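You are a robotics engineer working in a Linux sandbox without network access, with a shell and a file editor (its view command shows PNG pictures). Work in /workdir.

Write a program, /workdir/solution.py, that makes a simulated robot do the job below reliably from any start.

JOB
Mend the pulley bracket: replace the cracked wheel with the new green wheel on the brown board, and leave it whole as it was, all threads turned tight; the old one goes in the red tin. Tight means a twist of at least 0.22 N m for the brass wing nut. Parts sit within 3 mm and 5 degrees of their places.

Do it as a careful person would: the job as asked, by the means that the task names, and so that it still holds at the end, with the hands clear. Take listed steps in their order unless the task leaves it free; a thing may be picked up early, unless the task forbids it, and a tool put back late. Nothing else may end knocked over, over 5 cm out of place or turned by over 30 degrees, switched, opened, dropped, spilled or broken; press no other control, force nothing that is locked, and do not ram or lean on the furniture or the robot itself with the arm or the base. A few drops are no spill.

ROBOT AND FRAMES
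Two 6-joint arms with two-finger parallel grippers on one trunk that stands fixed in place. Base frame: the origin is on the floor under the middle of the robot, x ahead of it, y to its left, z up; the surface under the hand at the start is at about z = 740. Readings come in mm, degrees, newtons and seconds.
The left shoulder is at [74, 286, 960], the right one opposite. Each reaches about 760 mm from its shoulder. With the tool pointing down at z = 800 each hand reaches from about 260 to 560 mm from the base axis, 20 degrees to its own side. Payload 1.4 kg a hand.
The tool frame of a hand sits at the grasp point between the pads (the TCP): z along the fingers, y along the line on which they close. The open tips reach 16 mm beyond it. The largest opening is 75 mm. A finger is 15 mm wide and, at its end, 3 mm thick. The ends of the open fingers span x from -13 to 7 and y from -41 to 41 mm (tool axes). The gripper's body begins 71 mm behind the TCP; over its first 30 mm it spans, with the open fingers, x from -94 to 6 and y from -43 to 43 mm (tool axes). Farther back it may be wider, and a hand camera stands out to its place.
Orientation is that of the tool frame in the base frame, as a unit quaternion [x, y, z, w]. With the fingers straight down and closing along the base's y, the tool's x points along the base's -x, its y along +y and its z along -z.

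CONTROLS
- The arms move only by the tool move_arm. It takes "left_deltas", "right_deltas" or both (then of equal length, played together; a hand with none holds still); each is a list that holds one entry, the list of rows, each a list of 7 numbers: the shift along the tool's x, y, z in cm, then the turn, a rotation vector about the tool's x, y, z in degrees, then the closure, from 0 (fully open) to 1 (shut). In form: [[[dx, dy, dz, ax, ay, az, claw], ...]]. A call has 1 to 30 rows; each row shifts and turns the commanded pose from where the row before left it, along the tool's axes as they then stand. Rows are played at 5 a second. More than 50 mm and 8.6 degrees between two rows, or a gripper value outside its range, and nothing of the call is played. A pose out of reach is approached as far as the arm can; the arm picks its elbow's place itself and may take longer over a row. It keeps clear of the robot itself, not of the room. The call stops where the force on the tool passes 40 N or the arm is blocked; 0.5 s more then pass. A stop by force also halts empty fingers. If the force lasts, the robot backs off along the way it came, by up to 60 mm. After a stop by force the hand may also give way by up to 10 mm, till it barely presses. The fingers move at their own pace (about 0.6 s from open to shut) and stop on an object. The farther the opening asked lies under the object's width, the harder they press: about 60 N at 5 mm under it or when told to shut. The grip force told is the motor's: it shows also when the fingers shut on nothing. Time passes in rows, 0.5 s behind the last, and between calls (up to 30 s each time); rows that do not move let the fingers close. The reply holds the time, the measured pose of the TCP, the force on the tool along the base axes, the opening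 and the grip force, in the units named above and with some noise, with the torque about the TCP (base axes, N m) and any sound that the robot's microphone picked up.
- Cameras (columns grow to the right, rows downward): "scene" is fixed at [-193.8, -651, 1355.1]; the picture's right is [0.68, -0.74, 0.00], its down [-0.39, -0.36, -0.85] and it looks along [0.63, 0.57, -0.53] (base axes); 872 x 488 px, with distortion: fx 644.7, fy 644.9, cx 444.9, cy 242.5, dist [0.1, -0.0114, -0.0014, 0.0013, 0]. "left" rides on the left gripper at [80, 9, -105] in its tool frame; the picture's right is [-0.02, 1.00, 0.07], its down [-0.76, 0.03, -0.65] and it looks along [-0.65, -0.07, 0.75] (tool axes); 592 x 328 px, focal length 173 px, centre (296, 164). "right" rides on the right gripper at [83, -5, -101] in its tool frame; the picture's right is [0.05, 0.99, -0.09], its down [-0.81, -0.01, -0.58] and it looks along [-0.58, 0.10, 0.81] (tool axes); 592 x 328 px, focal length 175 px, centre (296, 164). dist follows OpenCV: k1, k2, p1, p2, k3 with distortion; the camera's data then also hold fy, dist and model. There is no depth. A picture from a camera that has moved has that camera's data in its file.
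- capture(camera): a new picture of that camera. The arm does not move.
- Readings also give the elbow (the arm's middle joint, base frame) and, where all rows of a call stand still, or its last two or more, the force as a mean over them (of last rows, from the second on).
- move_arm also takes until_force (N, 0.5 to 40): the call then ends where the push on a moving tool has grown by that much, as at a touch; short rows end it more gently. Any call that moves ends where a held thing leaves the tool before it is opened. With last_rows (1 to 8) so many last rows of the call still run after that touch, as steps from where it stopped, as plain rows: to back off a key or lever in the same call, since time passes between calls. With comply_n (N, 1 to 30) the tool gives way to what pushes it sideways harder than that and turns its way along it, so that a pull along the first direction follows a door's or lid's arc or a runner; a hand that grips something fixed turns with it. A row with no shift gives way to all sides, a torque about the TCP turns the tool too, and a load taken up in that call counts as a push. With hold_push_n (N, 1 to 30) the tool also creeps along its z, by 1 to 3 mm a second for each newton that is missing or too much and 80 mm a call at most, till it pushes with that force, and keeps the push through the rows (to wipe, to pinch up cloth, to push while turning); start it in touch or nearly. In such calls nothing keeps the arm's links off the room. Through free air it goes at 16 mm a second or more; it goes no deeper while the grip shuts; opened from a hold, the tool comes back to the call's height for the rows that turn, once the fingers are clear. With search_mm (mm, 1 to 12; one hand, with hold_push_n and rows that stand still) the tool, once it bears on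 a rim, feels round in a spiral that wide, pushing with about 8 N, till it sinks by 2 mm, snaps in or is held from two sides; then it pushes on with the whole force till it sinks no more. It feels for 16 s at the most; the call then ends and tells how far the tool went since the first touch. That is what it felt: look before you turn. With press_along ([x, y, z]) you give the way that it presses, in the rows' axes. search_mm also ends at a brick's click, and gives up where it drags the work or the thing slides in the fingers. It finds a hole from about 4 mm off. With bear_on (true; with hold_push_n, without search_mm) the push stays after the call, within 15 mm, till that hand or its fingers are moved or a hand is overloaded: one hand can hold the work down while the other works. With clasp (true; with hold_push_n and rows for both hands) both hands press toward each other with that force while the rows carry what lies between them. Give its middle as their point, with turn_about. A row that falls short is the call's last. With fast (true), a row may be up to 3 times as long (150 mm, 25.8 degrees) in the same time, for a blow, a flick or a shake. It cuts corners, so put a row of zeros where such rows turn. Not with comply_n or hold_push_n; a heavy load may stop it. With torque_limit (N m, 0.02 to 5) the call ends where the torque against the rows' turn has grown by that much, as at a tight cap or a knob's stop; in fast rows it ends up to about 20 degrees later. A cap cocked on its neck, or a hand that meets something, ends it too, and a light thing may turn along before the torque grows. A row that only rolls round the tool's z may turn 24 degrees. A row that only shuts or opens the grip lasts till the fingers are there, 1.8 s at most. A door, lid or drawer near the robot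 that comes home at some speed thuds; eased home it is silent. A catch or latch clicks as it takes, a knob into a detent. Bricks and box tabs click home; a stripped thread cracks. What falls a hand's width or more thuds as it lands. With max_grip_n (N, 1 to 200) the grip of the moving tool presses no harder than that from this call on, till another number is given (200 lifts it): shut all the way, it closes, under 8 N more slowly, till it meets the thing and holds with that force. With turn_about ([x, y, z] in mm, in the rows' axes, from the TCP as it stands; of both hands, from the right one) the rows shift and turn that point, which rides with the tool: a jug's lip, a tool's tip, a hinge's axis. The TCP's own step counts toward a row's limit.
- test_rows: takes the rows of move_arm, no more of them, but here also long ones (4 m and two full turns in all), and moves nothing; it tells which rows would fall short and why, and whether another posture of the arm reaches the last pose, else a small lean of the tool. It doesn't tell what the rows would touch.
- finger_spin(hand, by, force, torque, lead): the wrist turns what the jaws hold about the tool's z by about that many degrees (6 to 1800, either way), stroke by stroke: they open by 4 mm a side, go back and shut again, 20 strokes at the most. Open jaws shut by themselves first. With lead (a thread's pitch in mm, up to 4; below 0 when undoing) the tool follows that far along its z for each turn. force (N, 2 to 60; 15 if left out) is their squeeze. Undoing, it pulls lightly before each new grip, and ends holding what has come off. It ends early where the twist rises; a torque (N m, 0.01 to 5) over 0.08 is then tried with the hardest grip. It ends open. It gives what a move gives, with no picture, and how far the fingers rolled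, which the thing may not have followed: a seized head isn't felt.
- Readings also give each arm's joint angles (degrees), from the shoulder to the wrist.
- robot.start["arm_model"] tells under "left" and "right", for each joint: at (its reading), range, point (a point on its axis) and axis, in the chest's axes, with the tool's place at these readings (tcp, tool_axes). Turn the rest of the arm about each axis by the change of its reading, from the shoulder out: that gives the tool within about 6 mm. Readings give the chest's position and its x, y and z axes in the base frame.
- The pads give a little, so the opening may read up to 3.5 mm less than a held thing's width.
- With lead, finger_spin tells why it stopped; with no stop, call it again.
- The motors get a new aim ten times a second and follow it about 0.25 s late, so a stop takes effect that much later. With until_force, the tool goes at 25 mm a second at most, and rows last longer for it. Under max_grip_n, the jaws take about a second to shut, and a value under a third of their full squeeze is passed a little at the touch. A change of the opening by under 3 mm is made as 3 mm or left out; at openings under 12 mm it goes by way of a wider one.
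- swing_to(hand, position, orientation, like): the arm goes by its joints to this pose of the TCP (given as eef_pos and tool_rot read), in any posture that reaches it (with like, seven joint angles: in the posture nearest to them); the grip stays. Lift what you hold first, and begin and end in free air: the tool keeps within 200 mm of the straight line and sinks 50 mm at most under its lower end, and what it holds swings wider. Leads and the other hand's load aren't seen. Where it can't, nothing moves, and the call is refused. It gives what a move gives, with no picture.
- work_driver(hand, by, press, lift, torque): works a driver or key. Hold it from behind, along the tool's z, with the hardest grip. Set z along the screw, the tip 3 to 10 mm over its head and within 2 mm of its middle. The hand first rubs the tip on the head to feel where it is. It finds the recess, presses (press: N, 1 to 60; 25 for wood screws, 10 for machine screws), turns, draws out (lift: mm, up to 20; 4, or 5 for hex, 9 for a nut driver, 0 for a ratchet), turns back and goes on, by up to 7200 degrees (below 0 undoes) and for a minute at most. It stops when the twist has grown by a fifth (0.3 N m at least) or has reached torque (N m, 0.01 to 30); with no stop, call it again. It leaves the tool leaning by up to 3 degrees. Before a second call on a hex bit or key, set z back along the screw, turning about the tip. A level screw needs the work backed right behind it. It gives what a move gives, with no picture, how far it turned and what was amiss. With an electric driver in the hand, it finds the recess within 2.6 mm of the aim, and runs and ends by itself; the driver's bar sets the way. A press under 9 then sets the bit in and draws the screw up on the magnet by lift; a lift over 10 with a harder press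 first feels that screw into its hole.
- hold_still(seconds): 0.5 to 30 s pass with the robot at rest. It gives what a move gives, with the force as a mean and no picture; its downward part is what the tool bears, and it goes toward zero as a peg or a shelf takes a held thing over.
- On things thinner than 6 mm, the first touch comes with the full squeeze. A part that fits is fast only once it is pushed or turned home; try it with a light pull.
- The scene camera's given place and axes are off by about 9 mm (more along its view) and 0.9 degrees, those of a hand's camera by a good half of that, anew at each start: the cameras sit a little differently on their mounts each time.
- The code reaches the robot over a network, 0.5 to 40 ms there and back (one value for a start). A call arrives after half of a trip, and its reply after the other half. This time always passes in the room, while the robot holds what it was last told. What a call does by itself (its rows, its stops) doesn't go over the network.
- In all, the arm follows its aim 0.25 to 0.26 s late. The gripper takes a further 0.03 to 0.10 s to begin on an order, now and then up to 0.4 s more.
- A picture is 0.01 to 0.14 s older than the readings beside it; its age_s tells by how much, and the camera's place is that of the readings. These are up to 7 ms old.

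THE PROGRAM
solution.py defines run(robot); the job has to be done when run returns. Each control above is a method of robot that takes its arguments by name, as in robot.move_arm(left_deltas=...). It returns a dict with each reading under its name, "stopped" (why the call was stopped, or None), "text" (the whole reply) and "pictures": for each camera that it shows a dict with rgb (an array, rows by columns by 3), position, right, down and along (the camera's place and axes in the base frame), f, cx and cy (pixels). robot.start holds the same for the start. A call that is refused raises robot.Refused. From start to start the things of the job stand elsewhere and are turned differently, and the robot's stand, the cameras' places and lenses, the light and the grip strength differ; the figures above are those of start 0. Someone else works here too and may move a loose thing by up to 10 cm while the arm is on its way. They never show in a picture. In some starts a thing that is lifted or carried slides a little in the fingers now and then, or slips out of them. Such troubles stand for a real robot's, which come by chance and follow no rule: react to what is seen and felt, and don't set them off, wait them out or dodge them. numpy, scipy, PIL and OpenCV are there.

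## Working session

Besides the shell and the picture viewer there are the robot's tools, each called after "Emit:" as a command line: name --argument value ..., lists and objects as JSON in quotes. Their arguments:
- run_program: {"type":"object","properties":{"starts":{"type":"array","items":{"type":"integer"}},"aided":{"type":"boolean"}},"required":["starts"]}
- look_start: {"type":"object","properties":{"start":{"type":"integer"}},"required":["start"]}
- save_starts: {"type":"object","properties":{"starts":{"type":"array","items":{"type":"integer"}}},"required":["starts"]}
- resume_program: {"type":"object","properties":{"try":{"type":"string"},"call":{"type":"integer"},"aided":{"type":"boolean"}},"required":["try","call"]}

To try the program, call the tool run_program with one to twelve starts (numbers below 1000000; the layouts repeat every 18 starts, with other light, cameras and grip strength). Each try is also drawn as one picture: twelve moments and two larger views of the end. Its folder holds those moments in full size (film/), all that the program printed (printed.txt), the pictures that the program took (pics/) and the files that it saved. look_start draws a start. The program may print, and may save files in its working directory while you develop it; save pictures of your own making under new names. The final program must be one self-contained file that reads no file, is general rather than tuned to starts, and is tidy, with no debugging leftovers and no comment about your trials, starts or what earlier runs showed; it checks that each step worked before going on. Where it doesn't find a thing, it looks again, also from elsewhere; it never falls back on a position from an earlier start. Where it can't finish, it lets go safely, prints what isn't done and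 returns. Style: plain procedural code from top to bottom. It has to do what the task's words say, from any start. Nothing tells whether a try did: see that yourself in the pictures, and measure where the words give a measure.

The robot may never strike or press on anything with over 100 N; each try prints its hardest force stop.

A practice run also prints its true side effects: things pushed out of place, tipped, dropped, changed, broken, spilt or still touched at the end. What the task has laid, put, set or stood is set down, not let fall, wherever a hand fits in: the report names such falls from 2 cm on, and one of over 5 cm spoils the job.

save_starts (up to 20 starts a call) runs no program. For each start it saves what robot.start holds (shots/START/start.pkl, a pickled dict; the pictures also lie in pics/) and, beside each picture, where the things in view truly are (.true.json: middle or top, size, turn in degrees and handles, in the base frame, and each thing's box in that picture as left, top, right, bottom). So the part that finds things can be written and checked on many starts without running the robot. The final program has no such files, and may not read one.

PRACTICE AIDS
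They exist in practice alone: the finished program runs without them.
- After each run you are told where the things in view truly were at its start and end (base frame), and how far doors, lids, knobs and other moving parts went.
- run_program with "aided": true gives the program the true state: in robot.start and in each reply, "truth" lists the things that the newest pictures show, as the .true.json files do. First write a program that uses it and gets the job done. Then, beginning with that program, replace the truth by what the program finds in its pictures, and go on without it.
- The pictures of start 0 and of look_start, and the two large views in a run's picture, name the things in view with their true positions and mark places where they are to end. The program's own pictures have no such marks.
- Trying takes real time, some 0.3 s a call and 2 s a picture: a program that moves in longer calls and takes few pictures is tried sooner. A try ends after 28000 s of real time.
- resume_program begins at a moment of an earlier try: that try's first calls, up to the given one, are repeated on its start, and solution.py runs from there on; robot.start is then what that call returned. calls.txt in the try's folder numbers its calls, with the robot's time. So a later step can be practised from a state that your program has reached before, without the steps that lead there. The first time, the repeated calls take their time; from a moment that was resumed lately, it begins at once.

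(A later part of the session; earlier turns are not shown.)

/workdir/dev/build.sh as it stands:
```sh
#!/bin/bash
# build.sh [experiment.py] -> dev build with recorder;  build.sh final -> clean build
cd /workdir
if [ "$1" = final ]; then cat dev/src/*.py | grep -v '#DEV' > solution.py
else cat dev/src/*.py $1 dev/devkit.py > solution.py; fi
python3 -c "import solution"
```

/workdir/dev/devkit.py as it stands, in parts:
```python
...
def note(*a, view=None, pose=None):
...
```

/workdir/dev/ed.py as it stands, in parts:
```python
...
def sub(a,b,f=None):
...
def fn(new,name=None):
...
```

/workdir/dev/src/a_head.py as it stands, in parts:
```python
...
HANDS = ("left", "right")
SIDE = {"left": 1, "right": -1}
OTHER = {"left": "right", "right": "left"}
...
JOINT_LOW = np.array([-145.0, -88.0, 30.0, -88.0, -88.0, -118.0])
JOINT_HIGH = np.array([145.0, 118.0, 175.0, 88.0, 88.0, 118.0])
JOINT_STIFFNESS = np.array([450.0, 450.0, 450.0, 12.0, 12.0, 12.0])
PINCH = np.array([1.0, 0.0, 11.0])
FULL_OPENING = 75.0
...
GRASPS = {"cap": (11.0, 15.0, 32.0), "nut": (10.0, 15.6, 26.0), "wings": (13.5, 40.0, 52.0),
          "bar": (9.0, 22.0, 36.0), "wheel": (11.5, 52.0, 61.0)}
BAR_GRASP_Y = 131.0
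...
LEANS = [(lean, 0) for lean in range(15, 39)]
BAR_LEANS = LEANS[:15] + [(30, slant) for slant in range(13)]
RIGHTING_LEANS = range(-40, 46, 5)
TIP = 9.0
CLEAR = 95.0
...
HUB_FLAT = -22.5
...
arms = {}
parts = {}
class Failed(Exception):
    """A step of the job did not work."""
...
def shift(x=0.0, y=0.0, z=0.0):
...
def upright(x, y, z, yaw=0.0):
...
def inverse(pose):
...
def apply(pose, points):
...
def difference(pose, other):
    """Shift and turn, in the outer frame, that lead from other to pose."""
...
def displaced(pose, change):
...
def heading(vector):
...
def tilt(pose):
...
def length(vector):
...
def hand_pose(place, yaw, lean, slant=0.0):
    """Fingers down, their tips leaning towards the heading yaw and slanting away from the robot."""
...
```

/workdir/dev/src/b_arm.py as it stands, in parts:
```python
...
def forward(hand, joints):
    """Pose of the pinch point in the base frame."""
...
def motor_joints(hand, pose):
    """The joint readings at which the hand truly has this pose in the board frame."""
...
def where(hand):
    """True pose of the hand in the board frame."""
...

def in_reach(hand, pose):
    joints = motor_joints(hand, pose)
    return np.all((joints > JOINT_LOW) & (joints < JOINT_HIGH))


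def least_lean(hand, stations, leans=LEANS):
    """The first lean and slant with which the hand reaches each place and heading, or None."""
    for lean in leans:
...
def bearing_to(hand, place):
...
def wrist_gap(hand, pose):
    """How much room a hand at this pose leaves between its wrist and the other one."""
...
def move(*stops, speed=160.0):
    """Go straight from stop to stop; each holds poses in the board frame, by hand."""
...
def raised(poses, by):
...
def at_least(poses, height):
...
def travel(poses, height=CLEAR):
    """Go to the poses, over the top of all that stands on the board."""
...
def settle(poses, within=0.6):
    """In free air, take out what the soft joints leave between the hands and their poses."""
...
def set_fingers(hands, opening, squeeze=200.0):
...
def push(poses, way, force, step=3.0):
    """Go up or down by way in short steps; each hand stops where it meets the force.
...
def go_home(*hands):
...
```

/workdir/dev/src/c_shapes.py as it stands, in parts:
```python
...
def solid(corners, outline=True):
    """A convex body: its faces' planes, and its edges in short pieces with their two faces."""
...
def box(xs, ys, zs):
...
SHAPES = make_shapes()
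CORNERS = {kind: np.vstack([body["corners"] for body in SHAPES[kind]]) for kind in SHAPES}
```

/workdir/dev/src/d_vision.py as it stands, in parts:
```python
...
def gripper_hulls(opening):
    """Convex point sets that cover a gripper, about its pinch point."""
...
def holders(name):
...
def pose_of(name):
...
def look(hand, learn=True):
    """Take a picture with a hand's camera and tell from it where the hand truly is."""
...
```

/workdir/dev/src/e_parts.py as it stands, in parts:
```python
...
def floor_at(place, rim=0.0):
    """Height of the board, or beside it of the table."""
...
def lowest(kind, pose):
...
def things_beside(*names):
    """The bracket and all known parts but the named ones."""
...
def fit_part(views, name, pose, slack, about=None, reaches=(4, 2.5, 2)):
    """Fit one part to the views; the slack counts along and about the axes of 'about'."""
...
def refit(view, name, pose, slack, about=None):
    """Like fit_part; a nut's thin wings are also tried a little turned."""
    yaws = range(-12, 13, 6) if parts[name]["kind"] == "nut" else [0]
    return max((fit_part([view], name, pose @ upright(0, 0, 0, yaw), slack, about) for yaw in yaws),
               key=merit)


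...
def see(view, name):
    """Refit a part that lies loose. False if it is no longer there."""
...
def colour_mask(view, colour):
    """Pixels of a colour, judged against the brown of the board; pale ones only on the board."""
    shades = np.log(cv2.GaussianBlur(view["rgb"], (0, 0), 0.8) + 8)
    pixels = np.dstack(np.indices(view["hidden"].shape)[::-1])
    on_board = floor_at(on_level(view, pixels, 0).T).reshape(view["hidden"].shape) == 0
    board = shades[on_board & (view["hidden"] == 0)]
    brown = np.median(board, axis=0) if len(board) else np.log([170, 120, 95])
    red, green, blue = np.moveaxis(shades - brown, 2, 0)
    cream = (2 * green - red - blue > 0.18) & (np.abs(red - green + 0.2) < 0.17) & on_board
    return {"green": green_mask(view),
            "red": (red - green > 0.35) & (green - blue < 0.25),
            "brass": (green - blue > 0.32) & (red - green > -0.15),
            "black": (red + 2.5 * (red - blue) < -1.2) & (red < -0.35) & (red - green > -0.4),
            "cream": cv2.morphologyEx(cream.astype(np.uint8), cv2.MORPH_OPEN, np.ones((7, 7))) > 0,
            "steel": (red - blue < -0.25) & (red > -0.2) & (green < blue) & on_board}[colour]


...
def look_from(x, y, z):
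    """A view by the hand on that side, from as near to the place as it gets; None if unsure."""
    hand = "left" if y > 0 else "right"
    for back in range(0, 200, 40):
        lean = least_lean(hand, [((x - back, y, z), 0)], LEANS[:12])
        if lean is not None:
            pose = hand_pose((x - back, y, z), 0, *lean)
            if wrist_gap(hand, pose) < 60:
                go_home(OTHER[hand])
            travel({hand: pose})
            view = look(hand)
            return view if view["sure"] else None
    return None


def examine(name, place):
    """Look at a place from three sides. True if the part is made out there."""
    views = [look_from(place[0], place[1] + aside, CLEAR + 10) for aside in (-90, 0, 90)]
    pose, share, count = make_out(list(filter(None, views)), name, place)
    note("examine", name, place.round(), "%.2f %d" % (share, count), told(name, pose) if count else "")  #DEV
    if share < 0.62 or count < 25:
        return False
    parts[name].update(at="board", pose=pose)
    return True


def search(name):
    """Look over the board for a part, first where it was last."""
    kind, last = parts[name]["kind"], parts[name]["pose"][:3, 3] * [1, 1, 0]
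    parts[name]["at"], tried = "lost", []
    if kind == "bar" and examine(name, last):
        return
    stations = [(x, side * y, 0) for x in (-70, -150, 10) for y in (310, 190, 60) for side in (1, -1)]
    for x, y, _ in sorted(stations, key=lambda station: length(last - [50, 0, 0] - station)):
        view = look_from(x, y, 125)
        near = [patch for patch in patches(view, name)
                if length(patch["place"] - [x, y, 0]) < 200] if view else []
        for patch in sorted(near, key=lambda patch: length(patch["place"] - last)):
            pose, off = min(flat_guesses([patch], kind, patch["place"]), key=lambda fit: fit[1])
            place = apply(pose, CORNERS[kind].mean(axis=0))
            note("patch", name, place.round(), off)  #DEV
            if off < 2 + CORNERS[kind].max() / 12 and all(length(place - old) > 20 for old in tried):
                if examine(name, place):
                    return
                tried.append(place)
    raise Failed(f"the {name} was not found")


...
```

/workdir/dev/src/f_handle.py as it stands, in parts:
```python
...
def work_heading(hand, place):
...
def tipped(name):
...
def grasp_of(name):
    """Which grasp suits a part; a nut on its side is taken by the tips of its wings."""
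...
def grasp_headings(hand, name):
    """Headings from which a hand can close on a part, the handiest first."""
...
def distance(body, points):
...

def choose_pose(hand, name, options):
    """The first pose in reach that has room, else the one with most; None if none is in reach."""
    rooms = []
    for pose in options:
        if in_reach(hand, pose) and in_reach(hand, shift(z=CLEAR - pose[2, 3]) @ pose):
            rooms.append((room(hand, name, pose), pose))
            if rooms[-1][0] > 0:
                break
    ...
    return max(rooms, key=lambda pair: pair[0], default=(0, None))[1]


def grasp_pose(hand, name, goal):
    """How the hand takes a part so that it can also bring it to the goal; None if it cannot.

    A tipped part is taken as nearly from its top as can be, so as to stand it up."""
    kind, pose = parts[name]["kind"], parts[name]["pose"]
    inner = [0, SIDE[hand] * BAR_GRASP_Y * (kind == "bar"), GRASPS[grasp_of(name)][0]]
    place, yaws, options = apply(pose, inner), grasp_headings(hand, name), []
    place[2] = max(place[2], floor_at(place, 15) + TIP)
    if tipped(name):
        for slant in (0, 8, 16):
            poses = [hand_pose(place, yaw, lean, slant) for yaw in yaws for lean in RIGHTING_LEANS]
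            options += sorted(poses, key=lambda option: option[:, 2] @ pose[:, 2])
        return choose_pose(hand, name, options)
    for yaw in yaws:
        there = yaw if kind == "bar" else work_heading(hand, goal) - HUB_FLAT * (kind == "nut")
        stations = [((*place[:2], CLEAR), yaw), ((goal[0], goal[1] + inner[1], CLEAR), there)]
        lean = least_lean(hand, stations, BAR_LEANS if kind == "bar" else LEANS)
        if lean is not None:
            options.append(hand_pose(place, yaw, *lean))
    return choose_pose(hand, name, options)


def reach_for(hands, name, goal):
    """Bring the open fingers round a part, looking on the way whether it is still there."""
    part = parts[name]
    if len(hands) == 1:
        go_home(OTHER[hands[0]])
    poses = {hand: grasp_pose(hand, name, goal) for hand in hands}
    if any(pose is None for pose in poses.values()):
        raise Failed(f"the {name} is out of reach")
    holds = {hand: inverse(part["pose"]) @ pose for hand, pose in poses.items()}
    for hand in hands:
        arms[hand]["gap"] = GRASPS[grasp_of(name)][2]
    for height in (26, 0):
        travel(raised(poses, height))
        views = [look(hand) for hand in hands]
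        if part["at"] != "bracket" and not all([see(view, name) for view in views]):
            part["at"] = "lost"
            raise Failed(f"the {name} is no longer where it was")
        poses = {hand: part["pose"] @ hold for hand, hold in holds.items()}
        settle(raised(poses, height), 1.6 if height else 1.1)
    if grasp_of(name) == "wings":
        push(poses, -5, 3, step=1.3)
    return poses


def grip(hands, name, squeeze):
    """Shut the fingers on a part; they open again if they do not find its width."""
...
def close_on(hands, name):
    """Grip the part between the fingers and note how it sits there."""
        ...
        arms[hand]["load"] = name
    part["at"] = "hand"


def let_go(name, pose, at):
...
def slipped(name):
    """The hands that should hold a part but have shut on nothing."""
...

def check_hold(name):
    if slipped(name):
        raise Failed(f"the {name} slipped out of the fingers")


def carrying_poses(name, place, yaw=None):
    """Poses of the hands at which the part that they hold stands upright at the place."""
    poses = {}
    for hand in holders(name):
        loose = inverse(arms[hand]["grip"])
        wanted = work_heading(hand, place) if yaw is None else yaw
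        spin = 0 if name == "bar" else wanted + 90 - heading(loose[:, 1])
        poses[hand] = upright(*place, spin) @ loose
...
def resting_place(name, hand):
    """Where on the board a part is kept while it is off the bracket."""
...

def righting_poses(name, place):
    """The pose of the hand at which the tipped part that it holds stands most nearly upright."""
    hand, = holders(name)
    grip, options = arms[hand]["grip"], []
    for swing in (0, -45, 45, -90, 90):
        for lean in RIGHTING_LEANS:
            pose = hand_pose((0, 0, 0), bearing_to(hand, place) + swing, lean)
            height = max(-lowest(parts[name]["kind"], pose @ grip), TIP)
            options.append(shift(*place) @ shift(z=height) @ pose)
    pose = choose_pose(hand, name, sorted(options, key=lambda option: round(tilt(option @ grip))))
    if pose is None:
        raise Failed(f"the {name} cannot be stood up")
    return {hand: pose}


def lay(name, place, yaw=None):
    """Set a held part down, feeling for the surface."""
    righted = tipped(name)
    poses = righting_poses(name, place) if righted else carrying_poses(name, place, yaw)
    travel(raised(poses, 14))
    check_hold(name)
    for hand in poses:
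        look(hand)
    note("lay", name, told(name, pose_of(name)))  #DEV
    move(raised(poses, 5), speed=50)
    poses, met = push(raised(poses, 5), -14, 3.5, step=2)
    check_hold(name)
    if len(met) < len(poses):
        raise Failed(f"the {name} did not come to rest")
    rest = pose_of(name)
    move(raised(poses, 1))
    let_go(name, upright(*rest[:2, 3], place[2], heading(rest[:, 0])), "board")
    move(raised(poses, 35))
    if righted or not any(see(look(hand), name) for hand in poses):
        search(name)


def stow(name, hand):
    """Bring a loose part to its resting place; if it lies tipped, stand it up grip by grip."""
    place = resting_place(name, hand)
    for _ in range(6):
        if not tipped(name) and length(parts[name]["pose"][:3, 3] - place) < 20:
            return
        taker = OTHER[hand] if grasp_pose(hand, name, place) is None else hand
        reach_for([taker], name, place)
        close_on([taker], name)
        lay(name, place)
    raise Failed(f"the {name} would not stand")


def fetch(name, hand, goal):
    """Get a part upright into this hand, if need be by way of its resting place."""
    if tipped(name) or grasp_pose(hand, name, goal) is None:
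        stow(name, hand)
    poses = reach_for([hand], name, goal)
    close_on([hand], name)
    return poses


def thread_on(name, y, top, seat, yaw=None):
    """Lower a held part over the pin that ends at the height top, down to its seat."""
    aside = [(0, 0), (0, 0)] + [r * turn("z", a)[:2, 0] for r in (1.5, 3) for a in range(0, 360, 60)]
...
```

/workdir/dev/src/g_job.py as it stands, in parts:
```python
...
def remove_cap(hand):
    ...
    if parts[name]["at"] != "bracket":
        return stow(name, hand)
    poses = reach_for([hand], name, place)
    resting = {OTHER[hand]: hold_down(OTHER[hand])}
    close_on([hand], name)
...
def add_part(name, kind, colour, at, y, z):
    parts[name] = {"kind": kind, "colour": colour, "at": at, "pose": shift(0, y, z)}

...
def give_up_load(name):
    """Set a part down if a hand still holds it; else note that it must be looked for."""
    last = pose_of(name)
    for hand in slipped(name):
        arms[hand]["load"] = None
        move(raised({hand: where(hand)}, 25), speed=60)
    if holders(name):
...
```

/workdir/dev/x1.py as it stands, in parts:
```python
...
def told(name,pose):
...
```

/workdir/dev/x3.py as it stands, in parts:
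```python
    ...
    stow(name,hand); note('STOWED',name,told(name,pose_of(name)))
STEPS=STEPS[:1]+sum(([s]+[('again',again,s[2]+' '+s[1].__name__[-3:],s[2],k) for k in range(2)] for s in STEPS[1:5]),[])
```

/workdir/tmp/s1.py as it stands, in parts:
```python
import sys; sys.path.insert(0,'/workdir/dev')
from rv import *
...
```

View /workdir/runs/020_start38/film/07_541s.png

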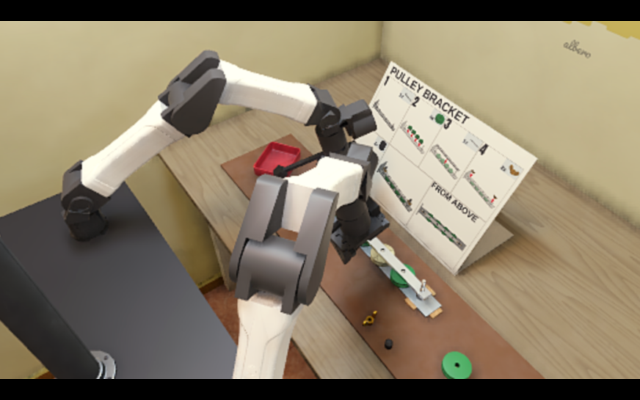

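```bash
cd /workdir; cp -r dev/src dev/src_020; cat > tmp/e1.py <<'E'
import sys; sys.path.insert(0,'/workdir/dev')
from ed import *
sub('''"brass": (green - blue > 0.32) & (red - green > -0.15),''','''"brass": (green - blue > 0.32) & (red - green > -0.15) | cream & (green > 0.3),''')
sub('''    return max((fit_part([view], name, pose @ upright(0, 0, 0, yaw), slack, about) for yaw in yaws),
               key=merit)''','''    starts = [displaced(pose, np.array([0, 0, 0, 0, 0, yaw])) for yaw in yaws]
    return max((fit_part([view], name, start, slack, about) for start in starts), key=merit)''')
sub("RIGHTING_LEANS = range(-40, 46, 5)","RIGHTING_LEANS = range(-35, 46, 5)")
sub("PINCH = np.array([1.0, 0.0, 11.0])","BODY_FRONT = 145.0\nPINCH = np.array([1.0, 0.0, 11.0])")
fn('''
def in_reach(hand, pose):
    """Whether the joints allow a pose, with the hand's camera clear of the robot's body."""
    joints = motor_joints(hand, pose)
    camera = forward(hand, joints) @ arms[hand]["mount"]
    return np.all((joints > JOINT_LOW) & (joints < JOINT_HIGH)) and camera[0, 3] > BODY_FRONT
''')
sub("for back in range(0, 200, 40):","for back in sorted(range(-160, 200, 40), key=abs):")
sub("if share < 0.62 or count < 25:","if share < 0.62 or count < 40:")
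sub("""    stations = [(x, side * y, 0) for x in (-70, -150, 10) for y in (310, 190, 60) for side in (1, -1)]
""","""    stations = box((-230, -150, -70, 10), (-310, -190, -60, 60, 190, 310), [0])
""")
fn('''
def room(hand, name, pose, opening):
    """Roughly how much room a hand coming down to a pose has towards all things but the part."""
    hulls = gripper_hulls(opening)
    hulls.append(apply(arms[hand]["mount"], box((-15, 15), (-15, 15), (-25, 5))))
    gaps = [wrist_gap(hand, pose)]
    for hull, margin in zip(hulls, (1, 1, 1, 1, 6, 6)):
        piece = solid(np.vstack([hull, hull + 30 * pose[2, :3]]))
        for kind, place in things_beside(name):
            gaps.append(distance(piece, apply(inverse(pose) @ place, CORNERS[kind])) - margin)
            points = apply(inverse(place) @ pose, piece["ends"])
            gaps += [distance(body, points) - margin for body in SHAPES[kind]]
    return min(gaps)
''')
sub('''def choose_pose(hand, name, options):''','''def choose_pose(hand, name, options, opening):''')
sub("rooms.append((room(hand, name, pose), pose))","rooms.append((room(hand, name, pose, opening), pose))")
fn('''
def grasp_pose(hand, name, goal):
    """How the hand takes a part so that it can also bring it to the goal; None if it cannot.

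    A tipped part is taken as nearly from its top as can be, so as to stand it up."""
    kind, pose = parts[name]["kind"], parts[name]["pose"]
    height, _, opening = GRASPS[grasp_of(name)]
    inner = [0, SIDE[hand] * BAR_GRASP_Y * (kind == "bar"), height]
    place, yaws, options = apply(pose, inner), grasp_headings(hand, name), []
    place[2] = max(place[2], floor_at(place, 15) + TIP)
    if tipped(name):
        for slant in (0, 8, 16):
            poses = [hand_pose(place, yaw, lean, slant) for yaw in yaws for lean in RIGHTING_LEANS]
            options += sorted(poses, key=lambda option: option[:, 2] @ pose[:, 2])
        return choose_pose(hand, name, options, opening)
    for yaw in yaws:
        there = yaw if kind == "bar" else work_heading(hand, goal) - HUB_FLAT * (kind == "nut")
        stations = [((*place[:2], CLEAR), yaw), ((goal[0], goal[1] + inner[1], CLEAR), there)]
        lean = least_lean(hand, stations, BAR_LEANS if kind == "bar" else LEANS)
        if lean is not None:
            options.append(hand_pose(place, yaw, *lean))
    return choose_pose(hand, name, options, opening)


def can_take(hand, name, goal):
    """Whether the hand reaches a part and, if that lies loose, can get its fingers round it."""
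    part, pose = parts[name], grasp_pose(hand, name, goal)
    if pose is None or part["at"] == "bracket":
        return pose is not None
    return part["misses"] < 2 and room(hand, name, pose, GRASPS[grasp_of(name)][2]) > -2
''')
fn('''
def reach_for(hands, name, goal):
    """Bring the open fingers round a part, looking on the way whether it is still there."""
    part = parts[name]
    poses = {hand: grasp_pose(hand, name, goal) for hand in hands}
    if any(pose is None for pose in poses.values()):
        raise Failed(f"the {name} is out of reach")
    holds = {hand: inverse(part["pose"]) @ pose for hand, pose in poses.items()}
    part["misses"] += 1
    for hand in hands:
        arms[hand]["gap"] = GRASPS[grasp_of(name)][2]
    for height in (26, 0):
        travel(raised(poses, height))
        views = [look(hand) for hand in hands]
        if part["at"] != "bracket" and not all([see(view, name) for view in views]):
            part["at"] = "lost"
            raise Failed(f"the {name} is no longer where it was")
        for hand, hold in holds.items():
            change = difference(part["pose"] @ hold, poses[hand])
            poses[hand] = displaced(poses[hand], change * [1, 1, 1, 0, 0, 1])
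        settle(raised(poses, height), 1.6 if height else 1.1)
    if grasp_of(name) == "wings":
        push(poses, -5, 3, step=1.3)
    return poses
''')
sub('''    part["at"] = "hand"
''','''    part.update(at="hand", misses=0)
''')
sub('''"at": at, "pose": shift(0, y, z)}''','''"at": at, "pose": shift(0, y, z), "misses": 0}''')
fn('''
def righting_poses(name, place):
    """The pose of the hand at which the tipped part that it holds stands most nearly upright."""
    hand, = holders(name)
    hold, options = arms[hand]["grip"], []
    for swing in (-70, 70, -35, 35, 0):
        for lean in RIGHTING_LEANS:
            pose = hand_pose((0, 0, 0), bearing_to(hand, place) + SIDE[hand] * swing, lean)
            height = max(-lowest(parts[name]["kind"], pose @ hold), TIP)
            options.append(shift(*place) @ shift(z=height) @ pose)
    options.sort(key=lambda option: round(tilt(option @ hold)))
    pose = choose_pose(hand, name, options, GRASPS[grasp_of(name)][2])
    if pose is None:
        raise Failed(f"the {name} cannot be stood up")
    return {hand: pose}
''')
fn('''
def lay(name, place, yaw=None):
    """Set a held part down, feeling for the surface; one that still leans is rolled over its edge."""
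    righted = tipped(name)
    poses = righting_poses(name, place) if righted else carrying_poses(name, place, yaw)
    travel(raised(poses, 14))
    check_hold(name)
    for hand in poses:
        look(hand)
    note("lay", name, told(name, pose_of(name)))  #DEV
    poses = raised(poses, 5)
    move(poses, speed=50)
    if righted:
        settle(raised(poses, -3))
        roll = shift(*-20 * pose_of(name)[:2, 2], -6)
        poses = {hand: roll @ pose for hand, pose in poses.items()}
        move(poses, speed=20)
        note("lay rolled", told(name, pose_of(name)))  #DEV
    poses, met = push(poses, -14, 3.5, step=2)
    check_hold(name)
    if len(met) < len(poses):
        raise Failed(f"the {name} did not come to rest")
    rest = pose_of(name)
    move(raised(poses, 1))
    let_go(name, upright(*rest[:2, 3], place[2], heading(rest[:, 0])), "board")
    move(raised(poses, 35))
    if righted or not any(see(look(hand), name) for hand in poses):
        search(name)


def drag_clear(name):
    """Draw a part out of a tight spot with the shut fingertips pressed on its top."""
    part = parts[name]
    body = apply(part["pose"], SHAPES[part["kind"]][0]["corners"])
    x, y, _ = body.mean(axis=0)
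    hand = "left" if y > 0 else "right"
    options = [hand_pose((x, y, body[:, 2].max() + TIP), yaw, lean)
               for yaw in (0, -45, 45) for lean in (15, 25, 35, 5)]
    pose = choose_pose(hand, name, options, 0)
    if pose is None:
        raise Failed(f"the {name} is out of reach")
    arms[hand]["gap"] = 0
    travel(raised({hand: pose}, 20))
    look(hand)
    settle({hand: pose}, 1.0)
    pose = push({hand: pose}, -24, 3, step=1.5)[0][hand]
    pose = (shift(x=35 * np.sign(x)) if abs(x) < 90 else shift(y=-35 * np.sign(y))) @ pose
    move({hand: pose}, speed=25)
    move(at_least({hand: pose}, CLEAR), speed=60)
    note("DRAG", name, told(name, part["pose"]))  #DEV
    part["misses"] = 0
    search(name)
''')
fn('''
def stow(name, hand):
    """Bring a loose part to its resting place; if it lies tipped, stand it up grip by grip."""
    place = resting_place(name, hand)
    for _ in range(6):
        if not tipped(name) and length(parts[name]["pose"][:3, 3] - place) < 25:
            return
        go_home(*HANDS)
        taker = next((each for each in (hand, OTHER[hand]) if can_take(each, name, place)), None)
        if taker is None:
            drag_clear(name)
        else:
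            reach_for([taker], name, place)
            close_on([taker], name)
            lay(name, place)
    raise Failed(f"the {name} would not stand")
''')
fn('''
def fetch(name, hand, goal):
    """Get a part upright into this hand, if need be by way of its resting place."""
    go_home(OTHER[hand])
    if tipped(name) or not can_take(hand, name, goal):
        stow(name, hand)
        go_home(OTHER[hand])
    poses = reach_for([hand], name, goal)
    close_on([hand], name)
    return poses
''')
sub('''        return stow(name, hand)
    poses = reach_for([hand], name, place)''','''        return stow(name, hand)
    go_home(OTHER[hand])
    poses = reach_for([hand], name, place)''')
sub('''    for hand in slipped(name):
        arms[hand]["load"] = None
        move(raised({hand: where(hand)}, 25), speed=60)''','''    for hand in holders(name):
        if arms[hand]["opening"] < 1:
            arms[hand]["load"] = None
            move(raised({hand: where(hand)}, 25), speed=60)''')
fn('','slipped')
fn('''
def check_hold(name):
    if any(arms[hand]["opening"] < GRASPS[grasp_of(name)][1] - 6 for hand in holders(name)):
        raise Failed(f"the {name} slipped out of the fingers")
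''')
E
python3 tmp/e1.py; dev/build.sh dev/x1.py; cat dev/fk; python3 tmp/s1.py 020 | head; cat tmp/s1.py
```

```text
#!/bin/bash
echo "$@" | tr ' ' '\n' | tr ',' ' ' | xargs -P2 -I{} sh -c 'python3 /workdir/dev/fake.py {} | grep "^[0-9]\|^solution\|Error\|Refused\|FAKE" | tail -5 | cut -c1-200'
020_start38 75 stopped in row 6 (righ of 11 from [-122. -196.   19.] op 13.9 F 32.2 to [-120. -197.  101.] op 0.9 claw 1.0 t 82.4 84.0
020_start38 176 stopped in row 5 (left of 11 from [-120.  198.   20.] op 13.9 F 34.1 to [-120.  198.   98.] op 0.3 claw 1.0 t 191.8 193.2
020_start38 363 stopped in row 12 (rig of 12 from [ -82. -143.   19.] op 14.9 F 34.1 to [-119. -136.   34.] op 0.0 claw 1.0 t 445.3 448.3
020_start38 770 stopped in row 14 (lef of 14 from [-109.  128.   18.] op 39.1 F 37.4 to [-126.  139.   36.] op 12.4 claw 1.0 t 968.4 972.0
020_start38 802 stopped in row 1 (left of 1 from [-121.  137.   19.] op 31.3 F 0.0 to [-124.  137.   17.] op 14.6 claw 1.0 t 1009.0 1010.1
020_start44 175 stopped in row 10 (lef of 11 from [-122.  195.   20.] op 14.0 F 38.4 to [-23. 162. 104.] op 0.0 claw 1.0 t 192.7 195.8
020_start44 249 stopped in row 7 (left of 11 from [-123.  191.   20.] op 13.8 F 39.6 to [-86. 180. 104.] op 0.0 claw 1.0 t 280.6 282.6
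import sys; sys.path.insert(0,'/workdir/dev')
from rv import *
import glob
for d in sorted(glob.glob('/workdir/runs/%s*'%sys.argv[1])):
    run=d.split('/')[-1]; L=load(run); W=bracket_frame(L,20)
    for i,(n,kw,r) in L['R'].items():
        if 'left the tool' in r.get('text',''):
            h='left' if '(left hand)' in r['text'] else 'right'; j=max(k for k in range(i) if L['R'][k][0]=='move_arm'); p=L['R'][j][2]
            rows=np.array(kw[h+'_deltas'][0])
            print(run,i,r['stopped'][:22],'of',len(rows),'from',apply(inverse(W),p[h+'_eef_pos']).round(),'op',p[h+'_opening'],'F',p[h+'_grip_force'],'to',apply(inverse(W),r[h+'_eef_pos']).round(),'op',r[h+'_opening'],'claw',rows[:,6].min().round(2),'t',p['time_s'],r['time_s'])
```

```bash
cd /workdir; cat > tmp/e1.py <<'E'
import sys; sys.path.insert(0,'/workdir/dev')
from ed import *
sub('''    last = pose_of(name)
    for hand in holders(name):''','''    last = pose_of(name)
    set_fingers(holders(name), 0, 40)
    for hand in holders(name):''')
E
python3 tmp/e1.py; dev/build.sh dev/x1.py; time dev/fk 6 9 16 4,drop:leftcap:2; for s in 6 9 16; do grep -a "choose\|DRAG" tmp/fake/$s/log.txt | cut -d']' -f2- | tr -d '\n' | sed 's/ choose//g; s/right /r/g; s/left /l/g'; echo; done
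```

```text
9 t 616 [448 597s] ===== push the left cap on thread [-15, -14] caps [True, True]
6 t 617 [447 597s] ===== push the left cap on thread [-13, -13] caps [True, True]
16 t 590 [419 570s] ===== push the left cap on thread [-13, -13] caps [True, True]
4 t 602 [438 582s] ===== push the left cap on thread [-13, -15] caps [True, True] 
   [77 73s] !!FAKE drop leftcap 
 rrcap 1 [(7.7, 0, 15)] llcap 1 [(7.7, 0, 15)] lbar 1 [(6.1, -89, 15)] rbar 1 [(7.2, 90, 25)] lcracked wheel 1 [(2.3, -36, 15)] lcracked wheel 1 [(2.3, -36, 15)] rnew wheel 1 [(8.2, 0, 25)] rnew wheel 1 [(8.2, 0, 25)] rnew wheel 1 [(1.5, -250, 40)] rnew wheel 1 [(2.4, 39, 27)] lbar 1 [(1.5, -89, 15)] rbar 1 [(0.8, -269, 24)] rrnut 1 [(2.5, 31, 15)] rrnut 1 [(2.5, 31, 15)] llnut 1 [(2.5, -20, 15)] llnut 1 [(2.5, -20, 15)] rrcap 1 [(3.5, 24, 15)] rrcap 1 [(3.5, 24, 15)] llcap 1 [(3.5, -6, 15)] llcap 1 [(3.5, -6, 15)]
 rrcap 1 [(7.7, 0, 15)] llcap 1 [(7.7, 0, 15)] lbar 1 [(6.1, -89, 15)] rbar 1 [(6.1, 90, 15)] lcracked wheel 1 [(3.2, -34, 15)] lcracked wheel 1 [(3.2, -34, 15)] rnew wheel 1 [(2.7, 0, 5)] rnew wheel 1 [(2.7, 0, 5)] rnew wheel 1 [(1.5, -243, 20)] rnew wheel 1 [(2.3, 45, 15)] lbar 1 [(1.5, -89, 15)] rbar 1 [(1.5, -269, 15)] rrnut 1 [(2.5, 38, 15)] rrnut 1 [(2.5, 38, 15)] llnut 1 [(2.5, -20, 15)] llnut 1 [(2.5, -20, 15)] rrcap 1 [(3.5, 29, 15)] rrcap 1 [(3.5, 29, 15)] llcap 1 [(3.5, -10, 15)] llcap 1 [(3.5, -10, 15)]
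 rrcap 1 [(7.7, 0, 15)] llcap 1 [(7.7, 0, 15)] lbar 1 [(6.2, -89, 16)] rbar 1 [(6.1, 90, 15)] lcracked wheel 1 [(3.2, -45, 36)] lcracked wheel 1 [(3.2, -45, 36)] rnew wheel 1 [(19.7, -10, 25)] rnew wheel 1 [(19.7, -10, 25)] lbar 1 [(1.4, -90, 16)] rbar 1 [(1.5, 89, 15)] rrnut 1 [(2.5, 7, 15)] rrnut 1 [(2.5, 7, 15)] llnut 1 [(2.5, -41, 15)] llnut 1 [(2.5, -41, 15)] rrcap 1 [(3.5, -2, 15)] rrcap 1 [(3.5, -2, 15)] llcap 1 [(3.5, -35, 15)] llcap 1 [(3.5, -35, 15)]
real	1m32.412s
user	2m57.352s
sys	0m0.834s
```

```bash
cd /workdir; cat > tmp/e1.py <<'E'
import sys; sys.path.insert(0,'/workdir/dev')
from ed import *
fn('''
def righting_poses(name, place):
    """The pose of the hand at which the tipped part that it holds stands most nearly upright.

    A part that will need another grip is laid sideways, where the wrist can lean farthest."""
    hand, = holders(name)
    hold, options = arms[hand]["grip"], []
    tilts = {lean: tilt(hand_pose(place, 0, lean) @ hold) for lean in RIGHTING_LEANS}
    for lean in sorted(tilts, key=tilts.get):
        for swing in (0, -35, 35, -70, 70) if tilts[lean] < 50 else (-70, 70, 0):
            pose = hand_pose((0, 0, 0), bearing_to(hand, place) + SIDE[hand] * swing, lean)
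            height = max(-lowest(parts[name]["kind"], pose @ hold), TIP)
            options.append(shift(*place) @ shift(z=height) @ pose)
    pose = choose_pose(hand, name, options, GRASPS[grasp_of(name)][2])
    if pose is None:
        raise Failed(f"the {name} cannot be stood up")
    return {hand: pose}
''')
E
python3 tmp/e1.py; sed -i 's/for k in range(2)\] for s/for k in range(3)] for s/' dev/x3.py; dev/build.sh dev/x3.py; sed -i 's/DROP|TROUBLE/DROP|DRAG|TROUBLE/' dev/lr
```

```text
(no output)
```

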